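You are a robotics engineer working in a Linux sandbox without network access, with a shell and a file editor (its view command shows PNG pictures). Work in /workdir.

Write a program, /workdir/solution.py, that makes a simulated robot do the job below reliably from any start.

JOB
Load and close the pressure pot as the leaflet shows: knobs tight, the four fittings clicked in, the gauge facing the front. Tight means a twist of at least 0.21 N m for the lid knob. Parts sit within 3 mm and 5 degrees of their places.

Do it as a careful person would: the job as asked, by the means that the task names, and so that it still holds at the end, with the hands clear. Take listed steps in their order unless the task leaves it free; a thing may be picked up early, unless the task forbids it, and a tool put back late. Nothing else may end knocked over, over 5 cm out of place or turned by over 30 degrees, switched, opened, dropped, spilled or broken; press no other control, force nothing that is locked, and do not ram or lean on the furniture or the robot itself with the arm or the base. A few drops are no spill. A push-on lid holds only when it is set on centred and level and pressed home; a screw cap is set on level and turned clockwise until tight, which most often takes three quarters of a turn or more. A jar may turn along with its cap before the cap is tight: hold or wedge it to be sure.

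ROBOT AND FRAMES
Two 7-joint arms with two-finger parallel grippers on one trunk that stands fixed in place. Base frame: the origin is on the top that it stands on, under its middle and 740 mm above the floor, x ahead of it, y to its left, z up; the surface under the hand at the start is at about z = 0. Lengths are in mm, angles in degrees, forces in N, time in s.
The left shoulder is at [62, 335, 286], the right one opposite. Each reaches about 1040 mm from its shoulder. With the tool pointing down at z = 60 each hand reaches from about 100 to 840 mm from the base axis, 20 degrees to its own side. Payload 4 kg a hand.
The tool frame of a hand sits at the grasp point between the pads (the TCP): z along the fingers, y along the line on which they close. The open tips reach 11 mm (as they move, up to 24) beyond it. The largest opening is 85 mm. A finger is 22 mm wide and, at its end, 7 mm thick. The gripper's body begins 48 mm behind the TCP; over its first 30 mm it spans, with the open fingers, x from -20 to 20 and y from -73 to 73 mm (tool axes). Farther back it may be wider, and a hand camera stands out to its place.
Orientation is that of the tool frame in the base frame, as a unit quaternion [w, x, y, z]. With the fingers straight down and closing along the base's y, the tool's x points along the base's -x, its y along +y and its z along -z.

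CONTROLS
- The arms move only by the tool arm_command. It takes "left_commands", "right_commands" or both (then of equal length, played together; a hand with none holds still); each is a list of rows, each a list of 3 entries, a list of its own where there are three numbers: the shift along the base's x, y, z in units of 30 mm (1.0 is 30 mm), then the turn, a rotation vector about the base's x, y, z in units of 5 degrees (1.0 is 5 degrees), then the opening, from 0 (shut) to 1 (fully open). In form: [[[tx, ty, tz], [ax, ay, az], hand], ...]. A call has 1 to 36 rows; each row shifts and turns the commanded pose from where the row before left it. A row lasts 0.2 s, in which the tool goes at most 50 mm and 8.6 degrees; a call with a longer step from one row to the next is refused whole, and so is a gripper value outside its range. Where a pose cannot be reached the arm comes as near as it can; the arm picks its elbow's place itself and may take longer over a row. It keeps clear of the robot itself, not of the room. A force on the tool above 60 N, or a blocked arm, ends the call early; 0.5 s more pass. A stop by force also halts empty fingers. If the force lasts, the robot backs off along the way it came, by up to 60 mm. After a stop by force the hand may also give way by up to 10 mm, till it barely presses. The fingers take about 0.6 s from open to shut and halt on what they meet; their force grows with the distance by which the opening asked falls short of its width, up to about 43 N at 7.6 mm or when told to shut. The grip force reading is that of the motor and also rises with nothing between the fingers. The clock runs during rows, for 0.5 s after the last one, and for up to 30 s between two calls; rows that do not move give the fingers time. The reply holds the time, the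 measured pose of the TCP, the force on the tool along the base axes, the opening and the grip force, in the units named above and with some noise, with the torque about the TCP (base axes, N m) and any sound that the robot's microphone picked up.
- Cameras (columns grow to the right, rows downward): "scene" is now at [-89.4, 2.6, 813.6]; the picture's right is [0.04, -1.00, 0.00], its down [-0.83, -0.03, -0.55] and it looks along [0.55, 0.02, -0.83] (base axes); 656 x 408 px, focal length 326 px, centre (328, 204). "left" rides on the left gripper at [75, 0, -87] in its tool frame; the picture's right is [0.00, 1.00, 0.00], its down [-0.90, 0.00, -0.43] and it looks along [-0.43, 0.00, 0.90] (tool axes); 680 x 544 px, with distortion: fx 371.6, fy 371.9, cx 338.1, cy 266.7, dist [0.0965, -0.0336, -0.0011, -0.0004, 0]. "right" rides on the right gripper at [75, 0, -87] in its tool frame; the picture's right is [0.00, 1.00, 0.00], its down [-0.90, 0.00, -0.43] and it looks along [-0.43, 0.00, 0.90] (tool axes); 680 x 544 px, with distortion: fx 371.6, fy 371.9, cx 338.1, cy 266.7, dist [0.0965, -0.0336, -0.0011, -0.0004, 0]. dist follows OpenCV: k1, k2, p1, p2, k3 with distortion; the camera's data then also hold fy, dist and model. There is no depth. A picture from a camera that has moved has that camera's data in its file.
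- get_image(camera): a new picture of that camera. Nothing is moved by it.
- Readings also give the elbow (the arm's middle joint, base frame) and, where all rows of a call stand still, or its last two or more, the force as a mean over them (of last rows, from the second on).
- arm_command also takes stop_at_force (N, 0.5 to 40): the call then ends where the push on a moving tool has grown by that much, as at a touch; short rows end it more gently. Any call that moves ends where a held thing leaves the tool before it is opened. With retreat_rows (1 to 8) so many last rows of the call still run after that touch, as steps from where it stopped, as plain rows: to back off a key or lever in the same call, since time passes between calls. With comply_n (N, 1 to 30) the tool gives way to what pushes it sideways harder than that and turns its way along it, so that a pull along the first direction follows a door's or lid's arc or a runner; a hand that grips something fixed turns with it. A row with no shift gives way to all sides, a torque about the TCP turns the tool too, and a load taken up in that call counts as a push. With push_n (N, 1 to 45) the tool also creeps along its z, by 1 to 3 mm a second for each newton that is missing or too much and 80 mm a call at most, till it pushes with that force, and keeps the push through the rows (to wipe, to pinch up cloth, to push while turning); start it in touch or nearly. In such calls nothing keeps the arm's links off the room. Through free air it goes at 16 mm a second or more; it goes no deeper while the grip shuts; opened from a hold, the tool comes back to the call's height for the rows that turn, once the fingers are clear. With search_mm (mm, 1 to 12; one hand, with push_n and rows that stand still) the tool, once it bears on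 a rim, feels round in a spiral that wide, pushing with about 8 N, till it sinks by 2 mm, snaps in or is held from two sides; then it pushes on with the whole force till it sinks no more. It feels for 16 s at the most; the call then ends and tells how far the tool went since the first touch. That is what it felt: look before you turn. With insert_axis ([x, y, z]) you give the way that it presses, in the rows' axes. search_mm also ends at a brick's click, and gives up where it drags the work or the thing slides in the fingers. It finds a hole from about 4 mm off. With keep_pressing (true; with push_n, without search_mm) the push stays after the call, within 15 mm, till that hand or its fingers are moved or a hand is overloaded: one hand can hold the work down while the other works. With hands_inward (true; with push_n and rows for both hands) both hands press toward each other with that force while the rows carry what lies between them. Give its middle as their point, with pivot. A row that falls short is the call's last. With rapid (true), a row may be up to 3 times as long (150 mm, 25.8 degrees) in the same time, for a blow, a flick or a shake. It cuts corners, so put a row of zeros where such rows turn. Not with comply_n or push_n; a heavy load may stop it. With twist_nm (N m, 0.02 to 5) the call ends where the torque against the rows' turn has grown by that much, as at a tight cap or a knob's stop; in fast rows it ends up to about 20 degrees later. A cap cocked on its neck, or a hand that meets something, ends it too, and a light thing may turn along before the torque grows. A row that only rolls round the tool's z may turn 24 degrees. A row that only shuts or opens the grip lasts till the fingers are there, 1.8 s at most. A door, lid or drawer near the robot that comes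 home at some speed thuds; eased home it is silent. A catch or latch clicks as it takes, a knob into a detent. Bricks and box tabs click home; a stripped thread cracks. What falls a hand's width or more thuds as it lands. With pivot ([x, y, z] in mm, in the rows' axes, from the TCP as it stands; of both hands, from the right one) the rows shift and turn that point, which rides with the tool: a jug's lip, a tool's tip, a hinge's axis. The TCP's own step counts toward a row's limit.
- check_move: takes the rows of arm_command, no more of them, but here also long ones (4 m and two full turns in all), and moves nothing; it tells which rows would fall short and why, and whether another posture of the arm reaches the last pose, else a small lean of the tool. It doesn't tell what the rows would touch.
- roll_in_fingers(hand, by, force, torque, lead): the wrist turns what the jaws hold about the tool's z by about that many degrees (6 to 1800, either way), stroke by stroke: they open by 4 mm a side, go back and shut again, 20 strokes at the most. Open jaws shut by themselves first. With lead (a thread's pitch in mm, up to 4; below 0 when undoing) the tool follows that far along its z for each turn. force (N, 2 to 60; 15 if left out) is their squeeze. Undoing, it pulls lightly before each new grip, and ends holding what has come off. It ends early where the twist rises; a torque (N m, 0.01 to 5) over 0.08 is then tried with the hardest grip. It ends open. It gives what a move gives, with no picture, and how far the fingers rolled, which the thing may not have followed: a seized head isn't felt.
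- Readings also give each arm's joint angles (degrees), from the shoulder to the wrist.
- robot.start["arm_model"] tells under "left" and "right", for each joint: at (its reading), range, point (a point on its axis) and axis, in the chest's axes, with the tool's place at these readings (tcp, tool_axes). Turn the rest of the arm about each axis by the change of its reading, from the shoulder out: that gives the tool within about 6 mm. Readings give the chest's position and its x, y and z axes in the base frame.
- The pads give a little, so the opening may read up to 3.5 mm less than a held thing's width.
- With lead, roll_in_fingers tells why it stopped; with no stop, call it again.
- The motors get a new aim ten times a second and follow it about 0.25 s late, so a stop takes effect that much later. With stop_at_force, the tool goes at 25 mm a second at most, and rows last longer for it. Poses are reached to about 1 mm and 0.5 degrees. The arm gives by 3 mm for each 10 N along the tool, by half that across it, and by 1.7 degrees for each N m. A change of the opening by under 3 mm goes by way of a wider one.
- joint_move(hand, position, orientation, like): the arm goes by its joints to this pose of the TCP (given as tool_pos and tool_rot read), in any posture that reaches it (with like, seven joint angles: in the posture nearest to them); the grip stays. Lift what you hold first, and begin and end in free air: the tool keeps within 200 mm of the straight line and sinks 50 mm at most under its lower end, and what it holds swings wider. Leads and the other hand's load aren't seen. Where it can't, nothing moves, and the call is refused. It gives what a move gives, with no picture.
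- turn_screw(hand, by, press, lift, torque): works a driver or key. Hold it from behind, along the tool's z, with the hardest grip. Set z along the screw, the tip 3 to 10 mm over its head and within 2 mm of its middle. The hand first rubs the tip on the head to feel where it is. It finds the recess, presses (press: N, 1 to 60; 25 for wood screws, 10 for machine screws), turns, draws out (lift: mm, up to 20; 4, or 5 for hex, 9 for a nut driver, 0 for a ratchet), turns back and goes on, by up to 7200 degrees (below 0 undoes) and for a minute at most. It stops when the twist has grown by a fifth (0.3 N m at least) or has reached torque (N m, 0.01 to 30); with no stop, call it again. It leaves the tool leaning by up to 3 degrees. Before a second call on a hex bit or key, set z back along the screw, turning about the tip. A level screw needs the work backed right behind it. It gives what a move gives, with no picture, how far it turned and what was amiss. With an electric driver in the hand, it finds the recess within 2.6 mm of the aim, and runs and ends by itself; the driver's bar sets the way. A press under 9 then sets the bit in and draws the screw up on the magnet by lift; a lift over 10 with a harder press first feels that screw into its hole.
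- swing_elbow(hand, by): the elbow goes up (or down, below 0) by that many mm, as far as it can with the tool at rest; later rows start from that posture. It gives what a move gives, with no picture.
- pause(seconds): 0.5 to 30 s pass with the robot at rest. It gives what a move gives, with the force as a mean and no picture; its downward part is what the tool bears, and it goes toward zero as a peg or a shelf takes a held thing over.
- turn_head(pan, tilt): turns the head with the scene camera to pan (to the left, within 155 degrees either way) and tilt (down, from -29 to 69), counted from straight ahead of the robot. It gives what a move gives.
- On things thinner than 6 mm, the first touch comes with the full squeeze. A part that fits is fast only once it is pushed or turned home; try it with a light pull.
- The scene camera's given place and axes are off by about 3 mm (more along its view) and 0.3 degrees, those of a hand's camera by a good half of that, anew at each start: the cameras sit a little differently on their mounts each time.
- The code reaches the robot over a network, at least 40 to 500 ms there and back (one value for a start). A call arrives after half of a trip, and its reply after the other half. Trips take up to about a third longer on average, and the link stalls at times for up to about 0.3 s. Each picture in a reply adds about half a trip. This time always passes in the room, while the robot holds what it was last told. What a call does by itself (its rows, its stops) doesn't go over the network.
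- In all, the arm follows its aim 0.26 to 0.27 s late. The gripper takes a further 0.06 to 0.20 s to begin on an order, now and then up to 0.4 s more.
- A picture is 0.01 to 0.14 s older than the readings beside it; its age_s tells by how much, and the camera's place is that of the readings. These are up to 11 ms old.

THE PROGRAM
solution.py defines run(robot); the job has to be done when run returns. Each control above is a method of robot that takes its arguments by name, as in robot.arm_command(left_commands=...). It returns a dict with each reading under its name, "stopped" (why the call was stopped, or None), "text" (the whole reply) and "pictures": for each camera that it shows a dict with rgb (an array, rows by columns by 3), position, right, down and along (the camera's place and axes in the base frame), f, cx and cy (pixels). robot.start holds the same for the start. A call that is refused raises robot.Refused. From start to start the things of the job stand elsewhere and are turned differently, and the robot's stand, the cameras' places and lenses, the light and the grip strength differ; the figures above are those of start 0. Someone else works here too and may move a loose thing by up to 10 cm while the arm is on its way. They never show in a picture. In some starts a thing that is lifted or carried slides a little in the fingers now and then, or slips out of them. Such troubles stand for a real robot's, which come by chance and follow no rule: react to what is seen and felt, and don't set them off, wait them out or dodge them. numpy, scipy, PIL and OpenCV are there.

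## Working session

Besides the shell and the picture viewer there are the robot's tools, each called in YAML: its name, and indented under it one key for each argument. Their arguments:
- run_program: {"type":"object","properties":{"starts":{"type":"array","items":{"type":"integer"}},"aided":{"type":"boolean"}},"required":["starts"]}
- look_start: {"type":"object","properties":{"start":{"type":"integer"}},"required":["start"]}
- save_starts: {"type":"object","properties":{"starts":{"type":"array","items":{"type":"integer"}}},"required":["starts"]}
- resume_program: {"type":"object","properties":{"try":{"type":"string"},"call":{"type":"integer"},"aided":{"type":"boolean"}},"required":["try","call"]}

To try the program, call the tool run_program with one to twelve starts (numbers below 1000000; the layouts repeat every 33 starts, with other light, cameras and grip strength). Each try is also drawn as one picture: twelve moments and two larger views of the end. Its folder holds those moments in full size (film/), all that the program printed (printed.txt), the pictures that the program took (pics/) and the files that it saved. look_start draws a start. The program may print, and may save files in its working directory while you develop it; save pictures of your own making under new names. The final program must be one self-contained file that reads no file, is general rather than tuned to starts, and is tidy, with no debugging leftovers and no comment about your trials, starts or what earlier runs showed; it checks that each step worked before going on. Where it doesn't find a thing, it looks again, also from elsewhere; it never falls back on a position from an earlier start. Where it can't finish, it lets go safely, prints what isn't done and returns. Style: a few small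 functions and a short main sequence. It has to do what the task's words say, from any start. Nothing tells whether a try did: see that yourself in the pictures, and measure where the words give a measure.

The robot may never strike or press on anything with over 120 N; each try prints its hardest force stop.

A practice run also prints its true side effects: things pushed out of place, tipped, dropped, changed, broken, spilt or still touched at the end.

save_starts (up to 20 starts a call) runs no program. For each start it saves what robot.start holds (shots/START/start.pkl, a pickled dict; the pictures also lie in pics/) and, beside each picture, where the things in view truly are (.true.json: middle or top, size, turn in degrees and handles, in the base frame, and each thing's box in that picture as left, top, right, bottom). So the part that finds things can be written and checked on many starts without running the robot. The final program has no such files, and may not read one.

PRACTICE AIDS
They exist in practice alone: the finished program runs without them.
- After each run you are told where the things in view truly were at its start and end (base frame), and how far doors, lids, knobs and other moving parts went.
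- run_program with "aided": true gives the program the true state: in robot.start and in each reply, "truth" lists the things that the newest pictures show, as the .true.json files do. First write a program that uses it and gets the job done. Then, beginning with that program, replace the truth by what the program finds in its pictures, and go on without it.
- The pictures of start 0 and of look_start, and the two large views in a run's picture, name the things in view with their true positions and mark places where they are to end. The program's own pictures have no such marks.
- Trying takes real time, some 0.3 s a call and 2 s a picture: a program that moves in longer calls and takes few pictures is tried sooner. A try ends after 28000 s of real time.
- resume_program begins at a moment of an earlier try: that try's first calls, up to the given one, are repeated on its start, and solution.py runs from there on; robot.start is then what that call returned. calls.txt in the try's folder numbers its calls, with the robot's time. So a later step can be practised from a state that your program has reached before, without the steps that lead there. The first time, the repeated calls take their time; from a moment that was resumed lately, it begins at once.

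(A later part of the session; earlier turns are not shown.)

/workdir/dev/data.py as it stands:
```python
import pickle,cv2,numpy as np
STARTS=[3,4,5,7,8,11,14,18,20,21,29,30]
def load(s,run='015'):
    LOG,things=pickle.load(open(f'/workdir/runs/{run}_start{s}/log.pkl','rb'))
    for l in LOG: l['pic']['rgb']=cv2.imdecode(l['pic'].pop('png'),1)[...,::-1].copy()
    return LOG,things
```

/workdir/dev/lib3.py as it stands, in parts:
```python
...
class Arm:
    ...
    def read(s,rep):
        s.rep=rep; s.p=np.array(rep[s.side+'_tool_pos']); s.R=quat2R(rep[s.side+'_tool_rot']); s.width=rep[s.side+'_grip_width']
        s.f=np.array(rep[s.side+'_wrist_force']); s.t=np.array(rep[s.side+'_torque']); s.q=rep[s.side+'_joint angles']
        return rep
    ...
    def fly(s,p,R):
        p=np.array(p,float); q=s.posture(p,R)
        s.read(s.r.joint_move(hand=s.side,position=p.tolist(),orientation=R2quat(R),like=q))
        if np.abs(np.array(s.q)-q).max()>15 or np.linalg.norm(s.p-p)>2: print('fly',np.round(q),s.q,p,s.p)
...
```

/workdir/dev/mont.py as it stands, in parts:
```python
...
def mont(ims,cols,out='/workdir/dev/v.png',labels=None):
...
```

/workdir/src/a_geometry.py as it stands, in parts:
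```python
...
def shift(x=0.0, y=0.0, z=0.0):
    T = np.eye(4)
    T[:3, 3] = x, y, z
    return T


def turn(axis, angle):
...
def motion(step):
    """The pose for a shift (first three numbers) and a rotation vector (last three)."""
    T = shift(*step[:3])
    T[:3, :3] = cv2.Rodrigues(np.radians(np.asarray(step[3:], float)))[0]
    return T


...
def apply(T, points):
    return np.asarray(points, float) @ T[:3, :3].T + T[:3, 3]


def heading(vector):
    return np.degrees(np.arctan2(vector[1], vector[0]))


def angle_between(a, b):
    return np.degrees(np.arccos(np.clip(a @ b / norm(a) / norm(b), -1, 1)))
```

View /workdir/dev/v.png

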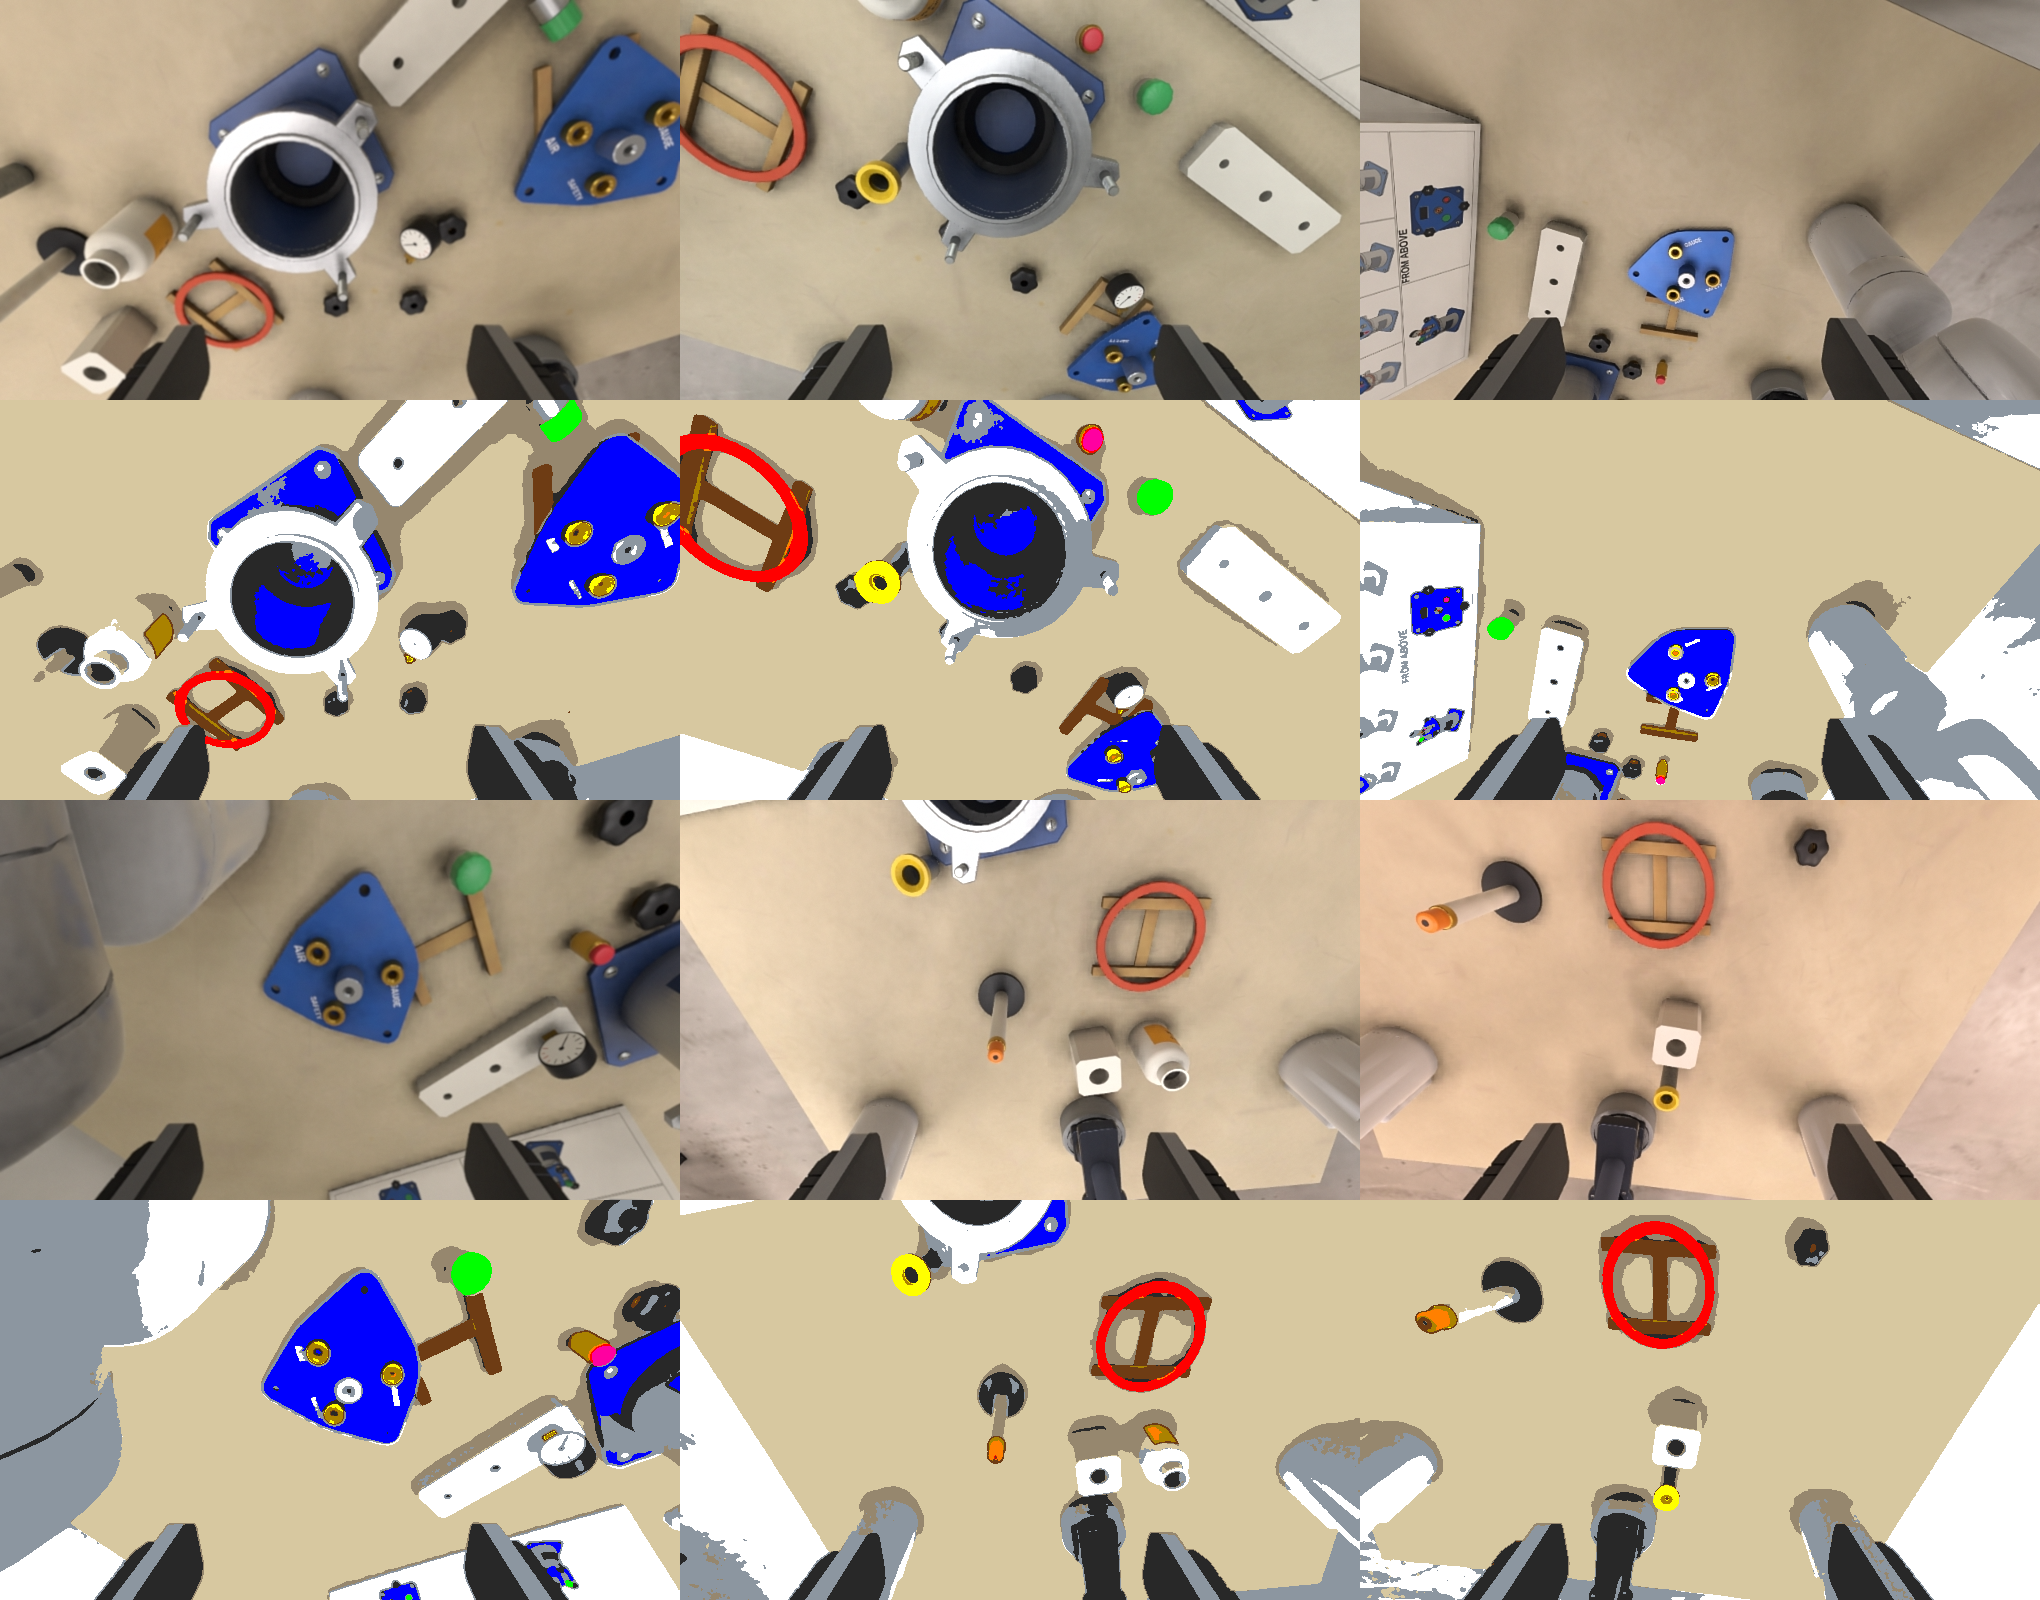

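```bash
cd /workdir/src; cat > b_shapes.py <<'E'
# ---------------------------------------------------------------- shapes

COLOURS = 'unseen blue green crimson red orange yellow brass wood black white grey shade table'.split()
PLAIN = ' black white grey shade table blue'


class Solid:
    """A convex piece of a thing. Its look is 'expected colours / tolerated colours'."""

    def __init__(self, look, points, facing=None):
        self.look, self.points, self.facing = look, np.array(points, float), facing
        expected, tolerated = (part.split() for part in look.split('/'))
        self.match = np.array([0] + [1 if c in expected else 0 if c in tolerated else -1 for c in COLOURS[1:]])

    def placed(self, T):
        return Solid(self.look, apply(T, self.points), None if self.facing is None else T[:3, :3] @ self.facing)


def circle(r, at=(0, 0), n=32):
    a = np.linspace(0, 2 * np.pi, n, endpoint=False)
    return np.c_[r * np.cos(a), r * np.sin(a)] + at


def rectangle(a, b, chamfer=0, at=(0, 0)):
    corner = (a, b - chamfer), (a - chamfer, b)
    return np.array([(i * x, j * y) for i in (-1, 1) for j in (-1, 1) for x, y in corner]) + at


def prism(look, outline, *heights):
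    return Solid(look, [(x, y, z) for z in heights for x, y in outline])


def lathe(look, *profile, at=(0, 0)):
    return Solid(look, [(x, y, z) for z, r in profile for x, y in circle(r, at)])


def rod(look, r, bottom, top, at=(0, 0)):
    return lathe(look, (bottom, r), (top, r), at=at)


def face(look, outline, z):
    """A flat marking, seen from above only."""
    return Solid(look, [(x, y, z) for x, y in outline], np.array([0.0, 0.0, 1.0]))


STUDS = [78 * turn('z', a)[:2, 0] for a in (180, 70, -70)]
SOCKETS = {'regulator': (-23, 32.8), 'valve': (-23, -32.8), 'gauge': (40, 0)}
DIAL = shift(z=46) @ turn('y', -90)
LOBES = circle(16.5 + 1.5 * np.cos(np.linspace(0, 12 * np.pi, 48, endpoint=False)), n=48)
STEEL, BRASS, HOLE = 'grey white /', 'brass yellow / wood orange black', '/ wood brass yellow' + PLAIN

# The front of the pot and of the lid, and the face of the gauge, look along their own -x.
SHAPES = {
    'robot': [rod('/' + PLAIN, 48, 0, 130), rod('/' + PLAIN, 25, 130, 800, (-45, 0))]
             + [rod('/' + PLAIN, 50, 0, 340, (60, y)) for y in (-330, 330)],
    'pot': [prism('blue / grey black white', rectangle(75, 75, 10), 0, 8), rod('/' + PLAIN, 52, 8, 118)]
           + [prism(STEEL, [(60, -14), (60, 14), (87, 10), (87, -10)], 116, 128).placed(turn('z', heading(s)))
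              for s in STUDS]
           + [rod(STEEL, 65.6, 118, 128), rod('white grey /', 52, 128, 131.5), face('black blue / grey', circle(48), 131.5)]
           + [rod('grey white / black shade', 4, 128, 160.5, s) for s in STUDS],
    'leaflet': [prism('/' + PLAIN, rectangle(90, 200, at=(100, 0)), 0, 3),
                prism('white grey /' + PLAIN, rectangle(2, 210), 0, 292).placed(turn('y', 25.5))],
    'rest': [prism('wood / brass black', rectangle(a, b, at=at), 0, 12)
             for a, b, at in ((6, 41, (-44, 0)), (6, 41, (44, 0)), (38, 6, (0, 0)))],
    'block': [prism('/' + PLAIN, rectangle(28, 28, 5), 0, 86), face('white / grey', rectangle(28, 28, 5), 86),
              face('black shade / grey', circle(12.5), 86)],
    'rack': [prism('/' + PLAIN, rectangle(88, 28, 7), 0, 25), face('white / grey black', rectangle(88, 28, 7), 25)],
    'stand': [rod('black / grey', 32, 0, 6), rod('/' + PLAIN, 8, 6, 140)],
    'bottle': [rod('/ orange brass yellow wood' + PLAIN, 28, 0, 70), lathe('white / grey table shade', (70, 28), (81, 28), (95, 16)),
               rod('white / grey table shade', 16, 95, 113), face('black grey shade /', circle(13), 113)],
    'strainer': [rod('black shade grey / blue', 11.5, 0, 83), rod('yellow / brass wood', 17, 83, 95),
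                 face('/ black yellow brass wood', circle(10), 95)],
    'seal': [prism('red / orange crimson', [r * turn('z', a + b)[:2, 0] for r in (53, 63) for b in (0, 7.5, 15)], 0, 7)
             for a in range(0, 360, 15)],
    'lid': [prism('blue / white grey black', np.vstack([circle(66, n=48)] + [circle(13, s) for s in STUDS]), 0, 8)]
           + [face(HOLE, circle(5, s), 8) for s in STUDS]
           + [rod(BRASS + ' grey shade', r, 8, 22, at) for r, at in zip((10.5, 11, 10), SOCKETS.values())]
           + [rod('grey white / blue black', 13, 8, 38)],
    'knob': [rod(HOLE, 9, 0, 9),
             Solid('black / grey wood', [(s * x, s * y, z) for z, s in ((9, .85), (11, 1), (20, 1), (23, .85)) for x, y in LOBES])],
    'tube': [rod('/' + PLAIN, 3, 0, 128), rod(BRASS, 9.5, 128, 136), rod('orange / red brass wood black', 8, 136, 156)],
    'regulator': [rod(BRASS + ' shade', 4.5, 0, 12), rod('shade grey /' + PLAIN, 11, 12, 32), rod('green /', 13, 32, 52)],
    'valve': [rod(BRASS + ' shade', 5.5, 0, 12), rod(BRASS, 10, 12, 40), rod('crimson / red', 7.7, 40, 48)],
    'gauge': [rod(BRASS + ' shade', 3.5, 0, 12), prism(BRASS, rectangle(7, 7), 12, 25),
              rod('black / grey', 21.5, -11, 11).placed(DIAL), face('white grey / table shade', circle(18.5), 11).placed(DIAL)],
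}

# How each thing is searched for: the colours, height and radius of its most telling patch; the turns about its
# own z that look different (range, step); the tilts, other than upright, in which it may lie.
SIGNS = {
    'pot': ('black blue', 131, 48, (360, 10), ()),
    'lid': ('blue', 14, 75, (360, 15), ()),
    'seal': ('red', 17, 66, (1, 1), ()),
    'rest': ('wood', 12, 55, (180, 15), ()),
    'rack': ('white', 25, 60, (180, 10), ()),
    'block': ('white', 86, 30, (90, 15), ()),
    'stand': ('black', 6, 32, (1, 1), ()),
    'bottle': ('white', 90, 26, (1, 1), (('y', 90),)),
    'strainer': ('yellow', 90, 17, (1, 1), (('y', 86),)),
    'tube': ('orange', 148, 9, (1, 1), (('y', 87),)),
    'regulator': ('green', 43, 13, (1, 1), (('y', 88),)),
    'valve': ('crimson', 45, 8, (1, 1), (('y', 90),)),
    'gauge': ('black white', 46, 20, (360, 20), (('y', 83), ('y', -83), ('x', 65), ('x', -65))),
    'knob': ('black', 17, 17, (60, 20), (('y', 180), ('y', 65))),
}


@dataclass(eq=False)
class Thing:
    name: str
    pose: np.ndarray

    @property
    def solids(self):
        return SHAPES[self.name]

    @property
    def centre(self):
        return apply(self.pose, np.vstack([s.points for s in self.solids]).mean(0))

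    @property
    def tilt(self):
        return angle_between(self.pose[:3, 2], np.array([0, 0, 1]))


def tip_reach(width):
    """How far the finger tips stand beyond the TCP at this opening."""
    return np.sqrt(57.15 ** 2 - (min(width, 85) / 2 - 6) ** 2) - 33


def finger_boxes(width):
    """Boxes (x0, x1, y0, y1, z0, z1 in the tool frame) round both fingers, the links and the palm."""
    y, z = width / 2, tip_reach(width)
    half = [(-11, 11, y, y + 7, z - 38, z), (-11, 11, y, y + 13, z - 38, z - 7), (-19, 19, y, y + 27, z - 56, z - 34),
            (-19, 19, min(y, 20), min(y + 45, 73), -48, min(z - 48, -30))]
    return half + [(a, b, -d, -c, e, f) for a, b, c, d, e, f in half] + [(-20, 20, -62 - y / 4, 62 + y / 4, -92, -48)]


E
cat > c_vision.py <<'E'
# ---------------------------------------------------------------- seeing

def colour_classes(rgb):
    """The index in COLOURS of each pixel, with the table's beige as the reference for light and colour cast."""
    samples = rgb[::6, ::6].reshape(-1, 3) + 1.0
    warm, gold = np.log(samples[:, :2] / samples[:, 1:]).T
    beige = (samples.min(1) > 45) & (samples.max(1) < 254) & (abs(warm - .11) < .14) & (abs(gold - .26) < .16)
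    table = np.array([175, 158, 130])
    if beige.sum() > 50:
        table = np.median(samples[beige & (abs(gold - np.percentile(gold[beige], 85, method='lower')) < .045)], 0)
    r, g, b = np.log(cv2.GaussianBlur(rgb, (0, 0), .7) * np.float32([200, 182, 145] / table) + 8).transpose(2, 0, 1)
    light, warm, gold = (r + g + b) / 3, r - g, g - b
    tests = [(warm + gold < -.22) & (gold < -.07), (warm < -.17) & (gold > .15), (warm > .42) & (gold < .15),
             (warm > .42) & (gold < .47), warm > .42, (gold > .55) & (warm < .23), gold > .55, (gold > .3) & (warm > .13),
             light < 4.4, (gold < .16) & (light > 5.1), gold < .16, light < 4.95]
    return np.select(tests, np.arange(1, 13), 13).astype(np.uint8)


def fill(canvas, uv, value):
    cv2.fillConvexPoly(canvas, cv2.convexHull(np.int32(uv * 16 + .5)), value, cv2.LINE_8, 4)


class View:
    """An undistorted picture of a hand camera. The pixels of the hand itself count as unseen."""

    def __init__(self, picture, arm):
        self.arm = arm
        self.K = np.array([[picture['f'], 0, picture['cx']], [0, picture['fy'], picture['cy']], [0, 0, 1]])
        self.given = shift(*picture['position'])
        self.given[:3, :3] = Rotation.from_matrix(np.c_[picture['right'], picture['down'], picture['along']]).as_matrix()
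        self.mount(arm.mount)
        maps = cv2.initUndistortRectifyMap(self.K, np.array(picture['dist']), None, self.K, picture['rgb'].shape[1::-1], cv2.CV_32FC1)
        self.rgb = cv2.remap(picture['rgb'], *maps, cv2.INTER_CUBIC)
        self.classes = cv2.remap(colour_classes(picture['rgb']), *maps, cv2.INTER_NEAREST)
        hand = np.zeros_like(self.classes)
        for box in finger_boxes(arm.width) + [(-32, 32, -38, 38, -92, -48)]:
            fill(hand, self.project(apply(arm.pose, list(itertools.product(box[:2], box[2:4], box[4:])))), 1)
        self.classes[cv2.dilate(hand, np.ones((13, 13))) > 0] = 0
        self.open = self.classes

    def mount(self, correction):
        self.pose = self.given @ correction
        self.matrix = self.K @ inv(self.pose)[:3]

    def project(self, points):
        p = points @ self.matrix[:, :3].T + self.matrix[:, 3]
        return p[..., :2] / np.maximum(p[..., 2:], 4)

    def layers(self, thing):
        """The thing's solids with their pixels, the hindmost first."""
        eye = apply(inv(thing.pose), self.pose[:3, 3])
        shown = [s for s in thing.solids if s.facing is None or (eye - s.points[0]) @ s.facing > 0]
        shown.sort(key=lambda s: -abs(s.points[:, 2].mean() - eye[2]))
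        return [(s, self.project(apply(thing.pose, s.points))) for s in shown]

    def shows(self, point, margin=0):
        u, v = self.project(point)
        return -margin < u < self.rgb.shape[1] + margin and -margin < v < self.rgb.shape[0] + margin

    def discount(self, things):
        """Sets self.open to the colour classes without the pixels that these known things explain."""
        self.open = self.classes.copy()
        for solid, uv in (layer for thing in things for layer in self.layers(thing)):
            low, high = np.clip([uv.min(0) - 2, uv.max(0) + 3], 0, self.rgb.shape[1::-1]).astype(int)
            part = self.open[low[1]:high[1], low[0]:high[0]]
            if part.size:
                mask = np.zeros_like(part)
                fill(mask, uv - low, 1)
                part[(cv2.dilate(mask, None) > 0) & (solid.match[part] >= 0)] = 0


def agreement(thing, views):
    """How well the thing's colours are borne out, and how much of it is seen, both summed over the views."""
    total, centre = np.zeros(2), thing.centre
    for view in (v for v in views if v.shows(centre, 60)):
        layers = view.layers(thing)
        every = np.vstack([uv for _, uv in layers])
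        low, scale = every.min(0), 56 / np.ptp(every, axis=0).max()
        to_patch = np.c_[scale * np.eye(2), 4 - scale * low]
        seen = cv2.warpAffine(view.open, to_patch, (64, 64), flags=cv2.INTER_NEAREST)
        label = np.zeros_like(seen)
        for k, (_, uv) in enumerate(layers, 1):
            fill(label, (uv - low) * scale + 4, k)
        match = np.array([np.zeros(len(COLOURS))] + [s.match for s, _ in layers])
        telling = (match.max(1) > 0)[label]
        around = cv2.dilate(label, None, iterations=3)[label == 0]
        spill = np.sum((match[around, seen[label == 0]] > 0) & (seen[label == 0] != COLOURS.index('shade')))
        total += np.array([match[label, seen].sum() - spill / 2, np.sum(telling & (seen > 0))]) / max(telling.sum(), 50)
    return total


def outline(thing, view):
    """Points on the thing's visible edges: each with its place on the thing, outward normal, inner and outer match."""
    layers, label, found = view.layers(thing), np.zeros_like(view.open), []
    spacing = np.clip(np.ptp(np.vstack([uv for _, uv in layers]), axis=0).max() / 40, 1.5, 5)
    for k, (solid, uv) in enumerate(layers, 1):
        fill(label, uv, k)
        a = cv2.convexHull(np.float32(uv), returnPoints=False)[:, 0]
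        b = np.roll(a, -1)
        length = norm(uv[b] - uv[a], axis=1) + 1e-9
        at = np.interp(np.arange(0, length.sum(), max(spacing, length.sum() / 400)), np.r_[0, length.cumsum()], np.arange(len(a) + 1))
        e = at.astype(int)
        points = solid.points[a[e]] + (solid.points[b[e]] - solid.points[a[e]]) * (at - e)[:, None]
        found.append((points, (uv[b] - uv[a])[e, ::-1] * [1, -1] / length[e, None], np.full(len(e), k)))
    points, normals, k = (np.concatenate(column) for column in zip(*found))
    uv = view.project(apply(thing.pose, points))
    inner, outer = sample(label, uv[:, None] + normals[:, None] * [[-1.2], [2]], cv2.INTER_NEAREST).T
    looks = np.array([''] + [s.look for s, _ in layers])
    match = np.array([np.zeros(len(COLOURS))] + [s.match for s, _ in layers])
    keep = (inner == k) & (outer < k) & (looks[outer] != looks[k]) & (np.maximum(match[k], match[outer]).max(1) > 0)
    return points[keep], normals[keep], match[k[keep]], match[outer[keep]]


def sample(image, uv, how):
    return cv2.remap(image, np.float32(uv), None, how)


def edges(thing, view, reach):
    """Pairs the thing's outline with the picture's edges within reach (mm): points, normals, pixels, weights."""
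    points, normals, inner, outer = outline(thing, view)
    if not len(points):
        return points, normals, normals, np.zeros(0)
    reach = np.clip(reach * view.K[0, 0] / norm(thing.centre - view.pose[:3, 3]), 2, 45)
    s = np.arange(-round(reach) - 2, round(reach) + 2.1, .5)
    line = view.project(apply(thing.pose, points))[:, None] + normals[:, None] * s[:, None]
    colour = sum(sample(view.rgb, line + k * normals[:, None, ::-1] * [1, -1], cv2.INTER_CUBIC) / 3 for k in (-1, 0, 1))
    slope = np.pad(norm(colour[:, 2:] - colour[:, :-2], axis=2), ((0, 0), (1, 1)))
    seen, rows = sample(view.open, line, cv2.INTER_NEAREST), np.arange(len(points))
    inside, outside = seen[:, :-8], seen[:, 8:]
    fits = (np.array([.03, .5, 1])[inner[rows[:, None], inside].astype(int) + 1] * (inside > 0)
            * np.array([.1, 1, 1])[outer[rows[:, None], outside].astype(int) + 1]
            * np.where(inner[rows[:, None], outside] > 0, .3, 1) * np.where(outside > 0, 1, .3))
    before, here, after = slope[:, 3:-5], slope[:, 4:-4], slope[:, 5:-3]
    merit = fits * np.sqrt(here) * (here >= np.maximum(before, after)) * (here > 8) * np.exp(-(s[4:-4] / reach) ** 2)
    best = rows, merit.argmax(1)
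    offset = .25 * (before[best] - after[best]) / np.minimum(before[best] - 2 * here[best] + after[best], -1e-6)
    pixels = line[:, 4:-4][best] + normals * np.clip(offset, -.25, .25)[:, None]
    keep = merit[best] > .6
    return points[keep], normals[keep], pixels[keep], np.sqrt(fits[best][keep]) / reach


def misfit(pose, view, pairs):
    points, normals, pixels, weights = pairs
    return np.sum((view.project(apply(pose, points)) - pixels) * normals, 1) * weights * 4


def fitted(thing, views, spread, reaches=(4, 2, 1), about=None):
    """The thing moved onto its edges. spread: how far it may be off in each shift and turn of the frame 'about'."""
    about = shift(*thing.centre) if about is None else about
    views, local, x = [v for v in views if v.shows(thing.centre, 60)], inv(about) @ thing.pose, np.zeros(6)
    for reach in reaches:
        pairs = [edges(Thing(thing.name, about @ motion(x * spread) @ local), view, reach) for view in views]

        def residuals(x):
            pose = about @ motion(x * spread) @ local
            soft = [np.arcsinh(2 * misfit(pose, *each)) / 2 for each in zip(views, pairs)]
            return np.concatenate(soft + [x])

        x = least_squares(residuals, x, loss=cauchy_but_last(6), max_nfev=10, ftol=1e-3).x
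    return Thing(thing.name, about @ motion(x * spread) @ local)


def cauchy_but_last(n):
    """A robust loss for least_squares that leaves its last n residuals, the priors, quadratic."""
    def loss(z):
        rho = np.array([np.log1p(z), 1 / (1 + z), np.zeros_like(z)])
        rho[:2, -n:] = z[-n:], np.ones(n)
        return rho
    return loss


def patches(views, colours, height, radius, count):
    """The points of a level plane where the views most agree on a patch of these colours and about this radius."""
    grid = np.array([[3.0, 0, 0], [0, 3, -720], [0, 0, height], [0, 0, 1]])
    wanted = np.float32([c in colours.split() for c in COLOURS])
    seen = [cv2.warpPerspective(v.open, v.matrix @ grid, (370, 480), flags=cv2.INTER_NEAREST | cv2.WARP_INVERSE_MAP) for v in views]
    votes = (sum(wanted[s] for s in seen) / (sum(np.float32(s > 0) for s in seen) + .7)) ** 2
    n = round(radius / 2)
    distance = 3 * np.hypot(*np.ogrid[-n:n + 1, -n:n + 1])
    core, rim = distance <= radius, (distance > radius) & (distance <= 1.5 * radius)
    response = cv2.filter2D(votes, -1, core / core.sum() - rim / rim.sum())
    rows, columns = np.nonzero((response == cv2.dilate(response, np.ones((n + 1, n + 1)))) & (response > .01))
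    return [(grid @ [columns[i], rows[i], 1])[:3] for i in np.argsort(-response[rows, columns])[:count]]


def guesses(name, views, level):
    """For each way the thing may lie on a surface at this level and each likely spot, the poses to try there."""
    colours, height, radius, (span, step), tilts = SIGNS[name]
    points = np.vstack([s.points for s in SHAPES[name]])
    for tilt in [np.eye(4)] + [turn(*t) for t in tilts]:
        upright = tilt[2, 2] == 1
        sign = shift(z=height - {'lid': 6, 'seal': 12}.get(name, 0))
        above = level + (height + 12 * (name == 'tube') if upright else apply(tilt, sign[:3, 3])[2] - apply(tilt, points)[:, 2].min())
        yaws = range(0, span, step) if upright else range(0, 360, 20) if tilt[2, 2] > -1 else range(0, span, step)
        for spot in patches(views, colours, above, radius, 5):
            yield [Thing(name, shift(*spot) @ turn('z', yaw) @ tilt @ inv(sign)) for yaw in yaws]


def settled(thing, views, reaches):
    """The thing fitted to the views; upright unless the pictures clearly show a tilt."""
    if thing.name in ('pot', 'leaflet', 'rest', 'rack', 'block', 'stand'):
        return fitted(thing, views, (50, 50, .01, .01, .01, 20), reaches)
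    free = fitted(thing, views, (20, 20, 5, 6, 6, 20), reaches)
    if free.tilt > {'lid': 1, 'seal': 2}.get(thing.name, 12):
        return free
    level = shift(*free.pose[:3, 3]) @ turn('z', heading(free.pose[:3, 0]))
    upright = Thing(thing.name, shift(*(free.centre - Thing(thing.name, level).centre)) @ level)
    upright = fitted(upright, views, (20, 20, 5, .01, .01, 20), reaches[-2:])
    return free if free.tilt > 4 and agreement(free, views)[0] > 1.08 * agreement(upright, views)[0] else upright


def confirmed(thing, views):
    merit, seen = agreement(thing, views)
    return seen > .25 and merit > .4 * seen


def best_fit(groups, views):
    """The best of groups of guessed poses after fitting, or None if the pictures bear none of them out."""
    def merit(thing):
        return agreement(thing, views)[0] * (1 if thing.tilt < 12 else .9)

    leaders = sorted((max(group, key=merit) for group in groups), key=merit, reverse=True)[:4]
    size = leaders and np.ptp(np.vstack([s.points for s in leaders[0].solids])[:, :2], axis=0).max()
    fits = [settled(thing, views, (max(size / 6, 6), max(size / 12, 4), 3, 2, 1)) for thing in leaders]
    return max((thing for thing in fits if confirmed(thing, views)), key=merit, default=None)


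def find(name, views, known, levels=(0,)):
    """Searches the views for a thing that is none of the known ones."""
    for view in views:
        view.discount(known)
    return best_fit([group for level in levels for group in guesses(name, views, level)], views)


def find_leaflet(views, known, pot):
    """The leaflet stands somewhere behind the pot and faces the front."""
    for view in views:
        view.discount(known)
    return best_fit([[Thing('leaflet', pot.pose @ shift(x, y)) for y in range(-440, 441, 40)] for x in range(90, 331, 30)], views)


E
cd ../dev; cat > v.py <<'E'
import sys,time,os,types
for f in ('a_geometry','b_shapes','c_vision'): exec(compile(open(f'/workdir/src/{f}.py').read(),f'/workdir/src/{f}.py','exec'))
from data import *; from mont import mont
cv2.setNumThreads(1)
NAMES={'sealant bottle':'bottle','neck strainer':'strainer','lid seal':'seal','pot lid':'lid','lid knob':'knob','dip tube':'tube','pressure gauge':'gauge','safety valve':'valve','air regulator':'regulator','strainer rack':'block','fittings rack':'rack','tube stand':'stand','leaflet':'leaflet','lid rest':'rest'}
MID={'bottle':(0,0,56.5),'strainer':(0,0,47.5),'seal':(0,0,3.5),'lid':(-13,0,19),'knob':(0,0,11.5),'tube':(0,0,78),'gauge':(0,0,33.7),'valve':(0,0,24),'regulator':(0,0,26),'block':(0,0,43),'rack':(0,0,12.5),'stand':(0,0,70),'leaflet':(96,0,133),'rest':(0,0,6)}
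SYM={'lid':360,'knob':60,'gauge':360,'block':90,'rack':180,'leaflet':360,'rest':180}
PAL=np.array([(0,0,0),(0,0,255),(0,255,0),(255,0,160),(255,0,0),(255,128,0),(255,255,0),(170,130,0),(110,60,20),(40,40,40),(255,255,255),(140,150,160),(150,135,110),(215,200,160)],np.uint8)
def qpose(p,q):
    T=shift(*p); T[:3,:3]=Rotation.from_quat([*q[1:],q[0]]).as_matrix(); return T
def mkview(l,mount=np.eye(4)):
    s=l['side']; r=l['rep']
    return View(l['pic'],types.SimpleNamespace(side=s,mount=mount,width=r[s+'_grip_width'],pose=qpose(r[s+'_tool_pos'],r[s+'_tool_rot'])))
def err(t,truth):
    c=[x for x in truth if NAMES.get(x['name'])==t.name]
    if not c: return f'{t.name}@{t.pose[:3,3].round(1)} y{heading(t.pose[:3,0]):.1f}'
    m=apply(t.pose,MID[t.name]); x=min(c,key=lambda x:norm(m-x['centre'])); d=m-x['centre']
    S=SYM.get(t.name); dy=(heading(-t.pose[:3,1])+(90 if t.name=='rack' else 0)-x['yaw']+S/2)%S-S/2 if S else 0
    return f'{"!!" if norm(d)>5 or abs(dy)>10 or abs(t.tilt-x["tilt"])>6 else ""}{t.name} {d[0]:.1f},{d[1]:.1f},{d[2]:.1f}'+(f' y{dy:.0f}' if S else '')+(f' t{t.tilt:.0f}/{x["tilt"]}' if max(t.tilt,x['tilt'])>1 else '')
def draw(things,v,crop=None,size=300,classes=False):
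    im=(PAL[v.open] if classes else v.rgb).copy(); lo=np.zeros(2); z=1
    if crop is not None:
        uv=np.vstack([u for _,u in v.layers(crop)]); c=(uv.min(0)+uv.max(0))/2; r=np.ptp(uv,axis=0).max()/2+12; lo=c-r; z=size/(2*r)
        im=cv2.warpAffine(im,np.array([[z,0,-lo[0]*z],[0,z,-lo[1]*z]]),(size,size),flags=cv2.INTER_NEAREST if classes else cv2.INTER_CUBIC)
    for t in things:
        P=outline(t,v)[0]
        if len(P):
            for u in (v.project(apply(t.pose,P))-lo)*z: cv2.circle(im,tuple(np.round(u*8).astype(int)),5,(255,0,255),-1,cv2.LINE_AA,3)
    return im
ORDER='lid seal stand rack block bottle strainer tube regulator valve gauge knob knob knob rest'.split()
def survey(views,truth,say=True):
    known=[Thing('robot',np.eye(4))]; out=[]
    for n in ['pot','leaflet']+ORDER:
        t0=time.time(); t=find_leaflet(views,known,known[1]) if n=='leaflet' else find(n,views,known)
        if t is None: out.append('!!MISS '+n); continue
        m,s=agreement(t,views); known.append(t); out.append(err(t,truth)+f' [{m/s:.2f} {s:.1f} {time.time()-t0:.1f}s]')
    return known,out
if __name__=='__main__':
    for s in map(int,sys.argv[1:]):
        LOG,th=load(s); V=[mkview(l) for l in LOG if l['tag']=='survey']
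        known,out=survey(V,th); print(s,' | '.join(out),flush=True)
    mont([draw(known[1:],v) for v in V[:9]],3)
E
python3 v.py 18
```

```text
Traceback (most recent call last):
  File "/workdir/dev/v.py", line 41, in <module>
    known,out=survey(V,th); print(s,' | '.join(out),flush=True)
              ~~~~~~^^^^^^
  File "/workdir/dev/v.py", line 34, in survey
    t0=time.time(); t=find_leaflet(views,known,known[1]) if n=='leaflet' else find(n,views,known)
                      ~~~~~~~~~~~~^^^^^^^^^^^^^^^^^^^^^^
  File "/workdir/src/c_vision.py", line 239, in find_leaflet
    return best_fit([[Thing('leaflet', pot.pose @ shift(x, y)) for y in range(-440, 441, 40)] for x in range(90, 331, 30)], views)
  File "/workdir/src/c_vision.py", line 224, in best_fit
    fits = [settled(thing, views, (max(size / 6, 6), max(size / 12, 4), 3, 2, 1)) for thing in leaders]
            ~~~~~~~^^^^^^^^^^^^^^^^^^^^^^^^^^^^^^^^^^^^^^^^^^^^^^^^^^^^^^^^^^^^^^
  File "/workdir/src/c_vision.py", line 202, in settled
    return fitted(thing, views, (50, 50, .01, .01, .01, 20), reaches)
  File "/workdir/src/c_vision.py", line 152, in fitted
    pairs = [edges(Thing(thing.name, about @ motion(x * spread) @ local), view, reach) for view in views]
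             ~~~~~^^^^^^^^^^^^^^^^^^^^^^^^^^^^^^^^^^^^^^^^^^^^^^^^^^^^^^^^^^^^^^^^^^^^
  File "/workdir/src/c_vision.py", line 120, in edges
    points, normals, inner, outer = outline(thing, view)
                                    ~~~~~~~^^^^^^^^^^^^^
  File "/workdir/src/c_vision.py", line 103, in outline
    points = solid.points[a[e]] + (solid.points[b[e]] - solid.points[a[e]]) * (at - e)[:, None]
                          ~^^^
IndexError: index 6 is out of bounds for axis 0 with size 6
```

View /workdir/dev/v.png

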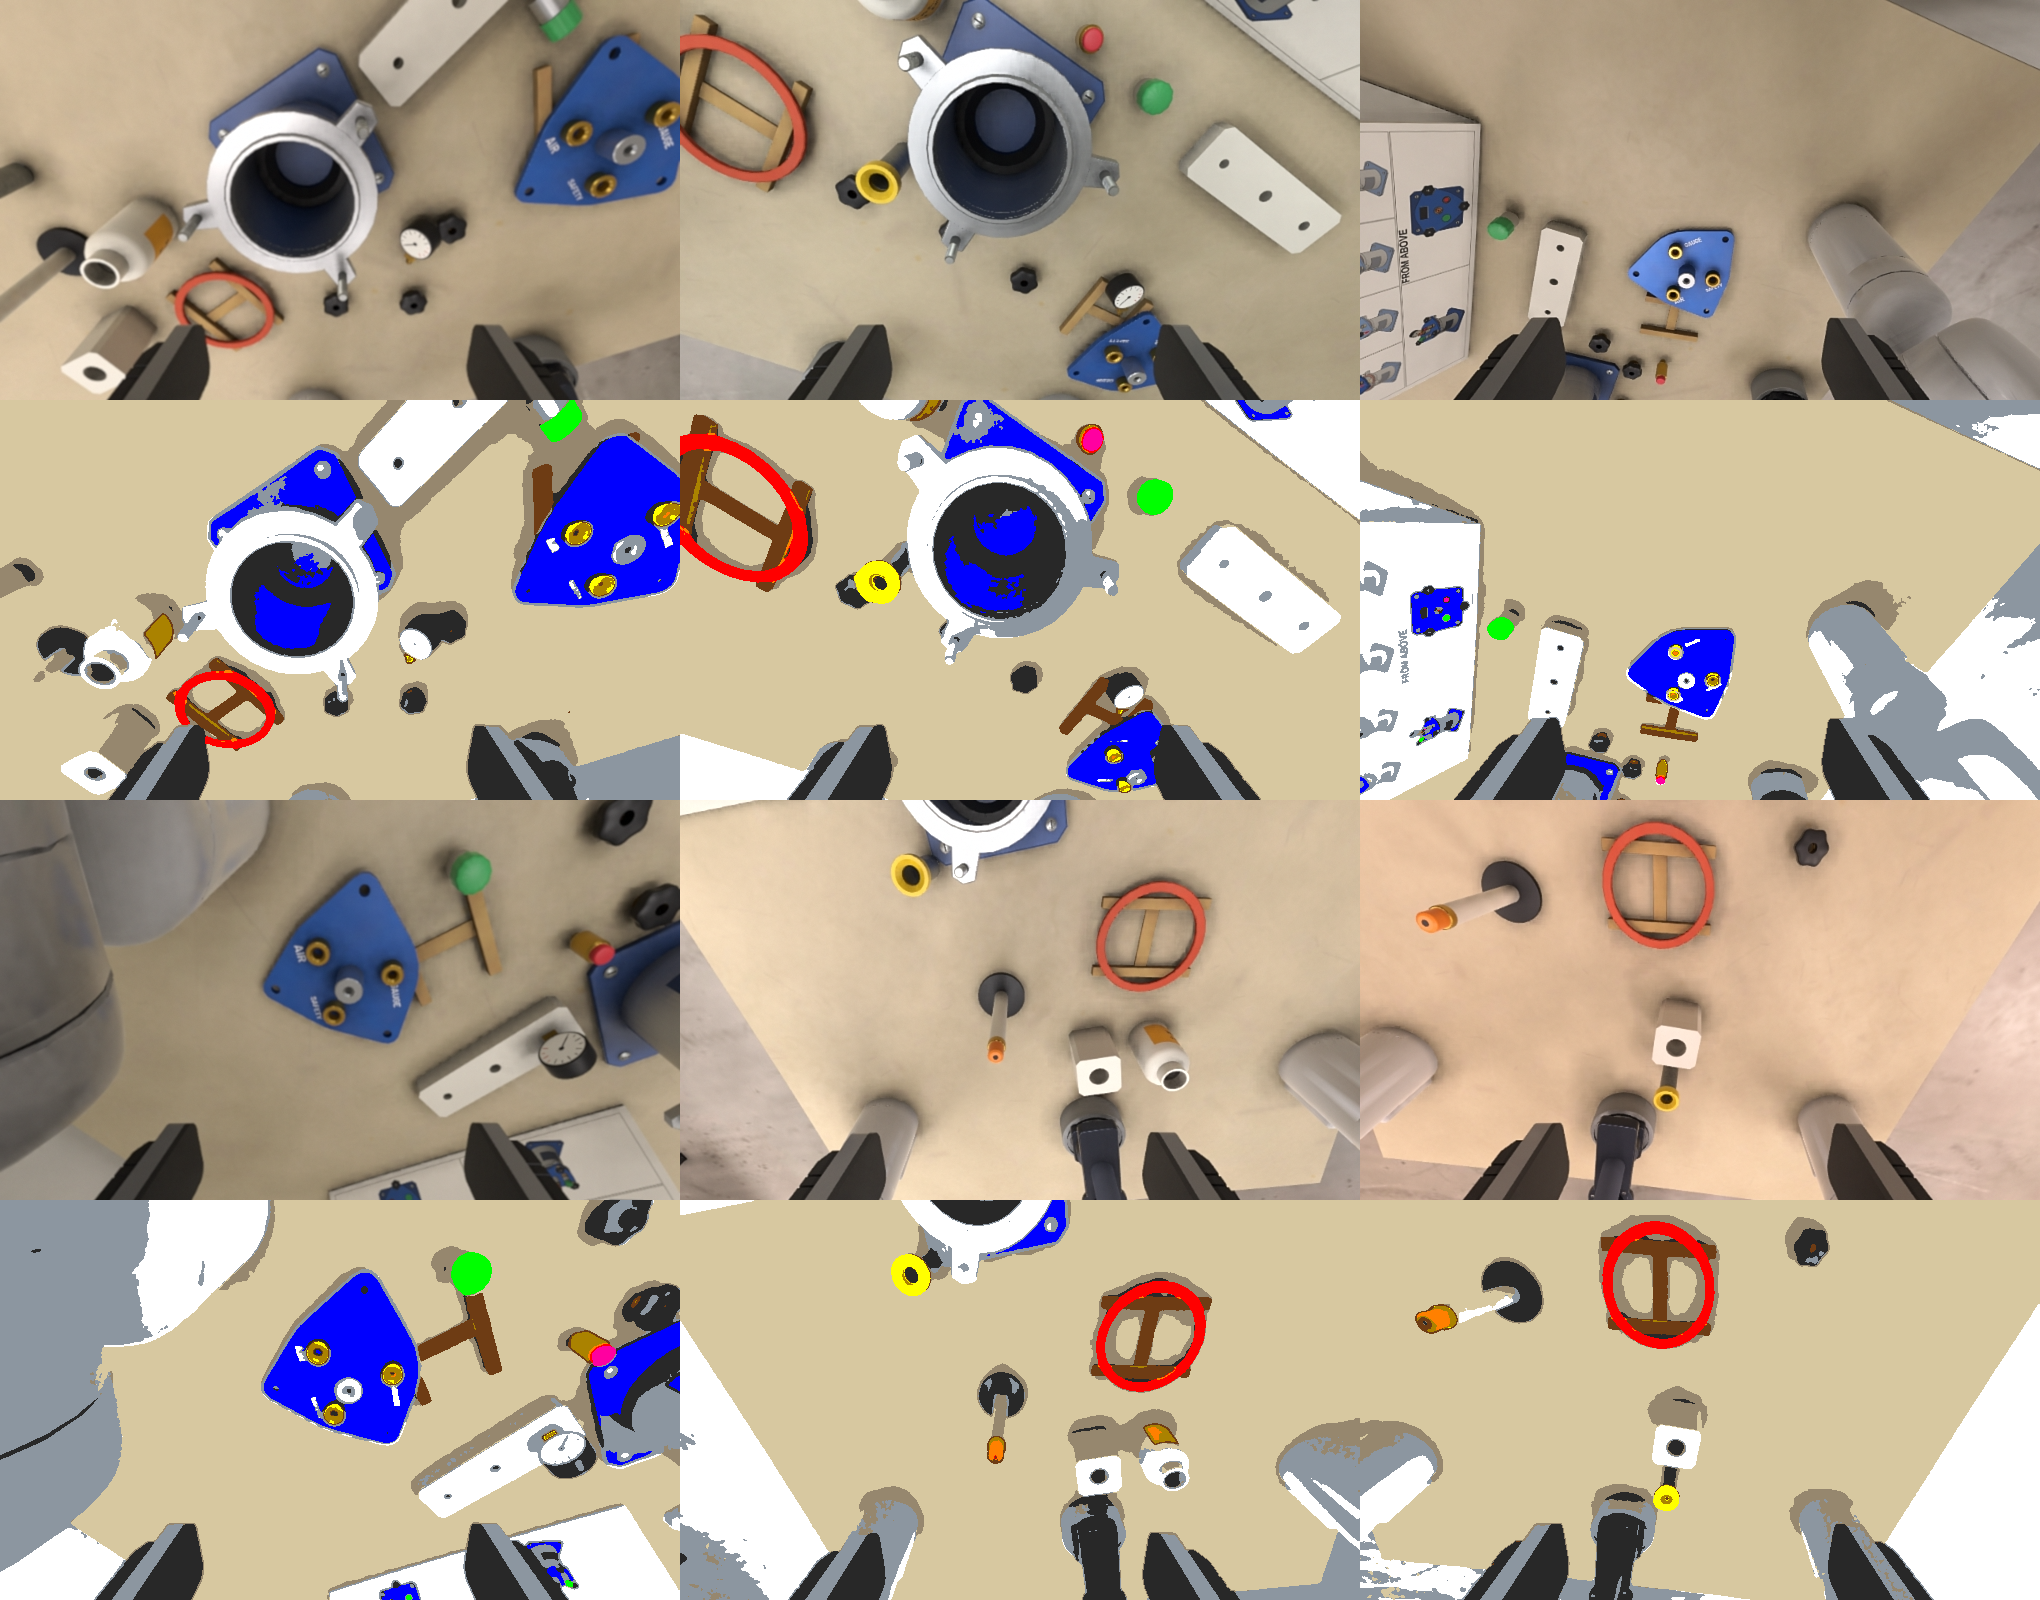

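```bash
cd /workdir/dev; sed -i 's/        e = at.astype(int)$/        e = np.minimum(at.astype(int), len(a) - 1)/' ../src/c_vision.py; export OMP_NUM_THREADS=1 OPENBLAS_NUM_THREADS=1; time python3 v.py 18
```

```text
18 pot@[529.7  19.6  -0. ] y89.9 [0.71 3.1 1.8s] | leaflet -0.9,2.0,-0.0 y-0 [0.84 2.7 1.9s] | lid 0.4,-2.6,-2.8 y0 t6/5 [0.76 4.1 0.4s] | seal 0.3,0.5,0.7 t2/0 [0.55 4.2 0.3s] | !!MISS stand | !!rack -759.1,548.0,-0.5 y22 [0.86 2.4 1.1s] | block 1.1,0.0,0.0 y0 [0.76 3.3 1.1s] | bottle -0.6,0.3,-1.4 [0.85 4.9 1.5s] | strainer -0.9,-0.5,-1.2 [0.86 3.8 1.7s] | !!tube 1.2,0.9,6.1 t5/0 [0.58 2.0 1.3s] | !!regulator 5.9,0.1,-10.6 [0.74 1.3 1.4s] | valve 2.1,0.6,-3.2 [0.45 1.6 1.2s] | gauge 0.7,-0.7,0.0 y-8 t62/67 [0.70 5.0 4.0s] | knob 1.6,-0.5,1.1 y-0 [0.65 4.8 2.1s] | knob 0.9,-1.6,1.2 y-0 [0.70 4.4 1.8s] | knob 0.4,-1.3,-0.1 y1 [0.65 4.3 1.7s] | !!rest -409.7,162.1,0.0 y-80 [0.67 2.9 0.8s]
real	0m27.129s
user	0m26.397s
sys	0m0.267s
```

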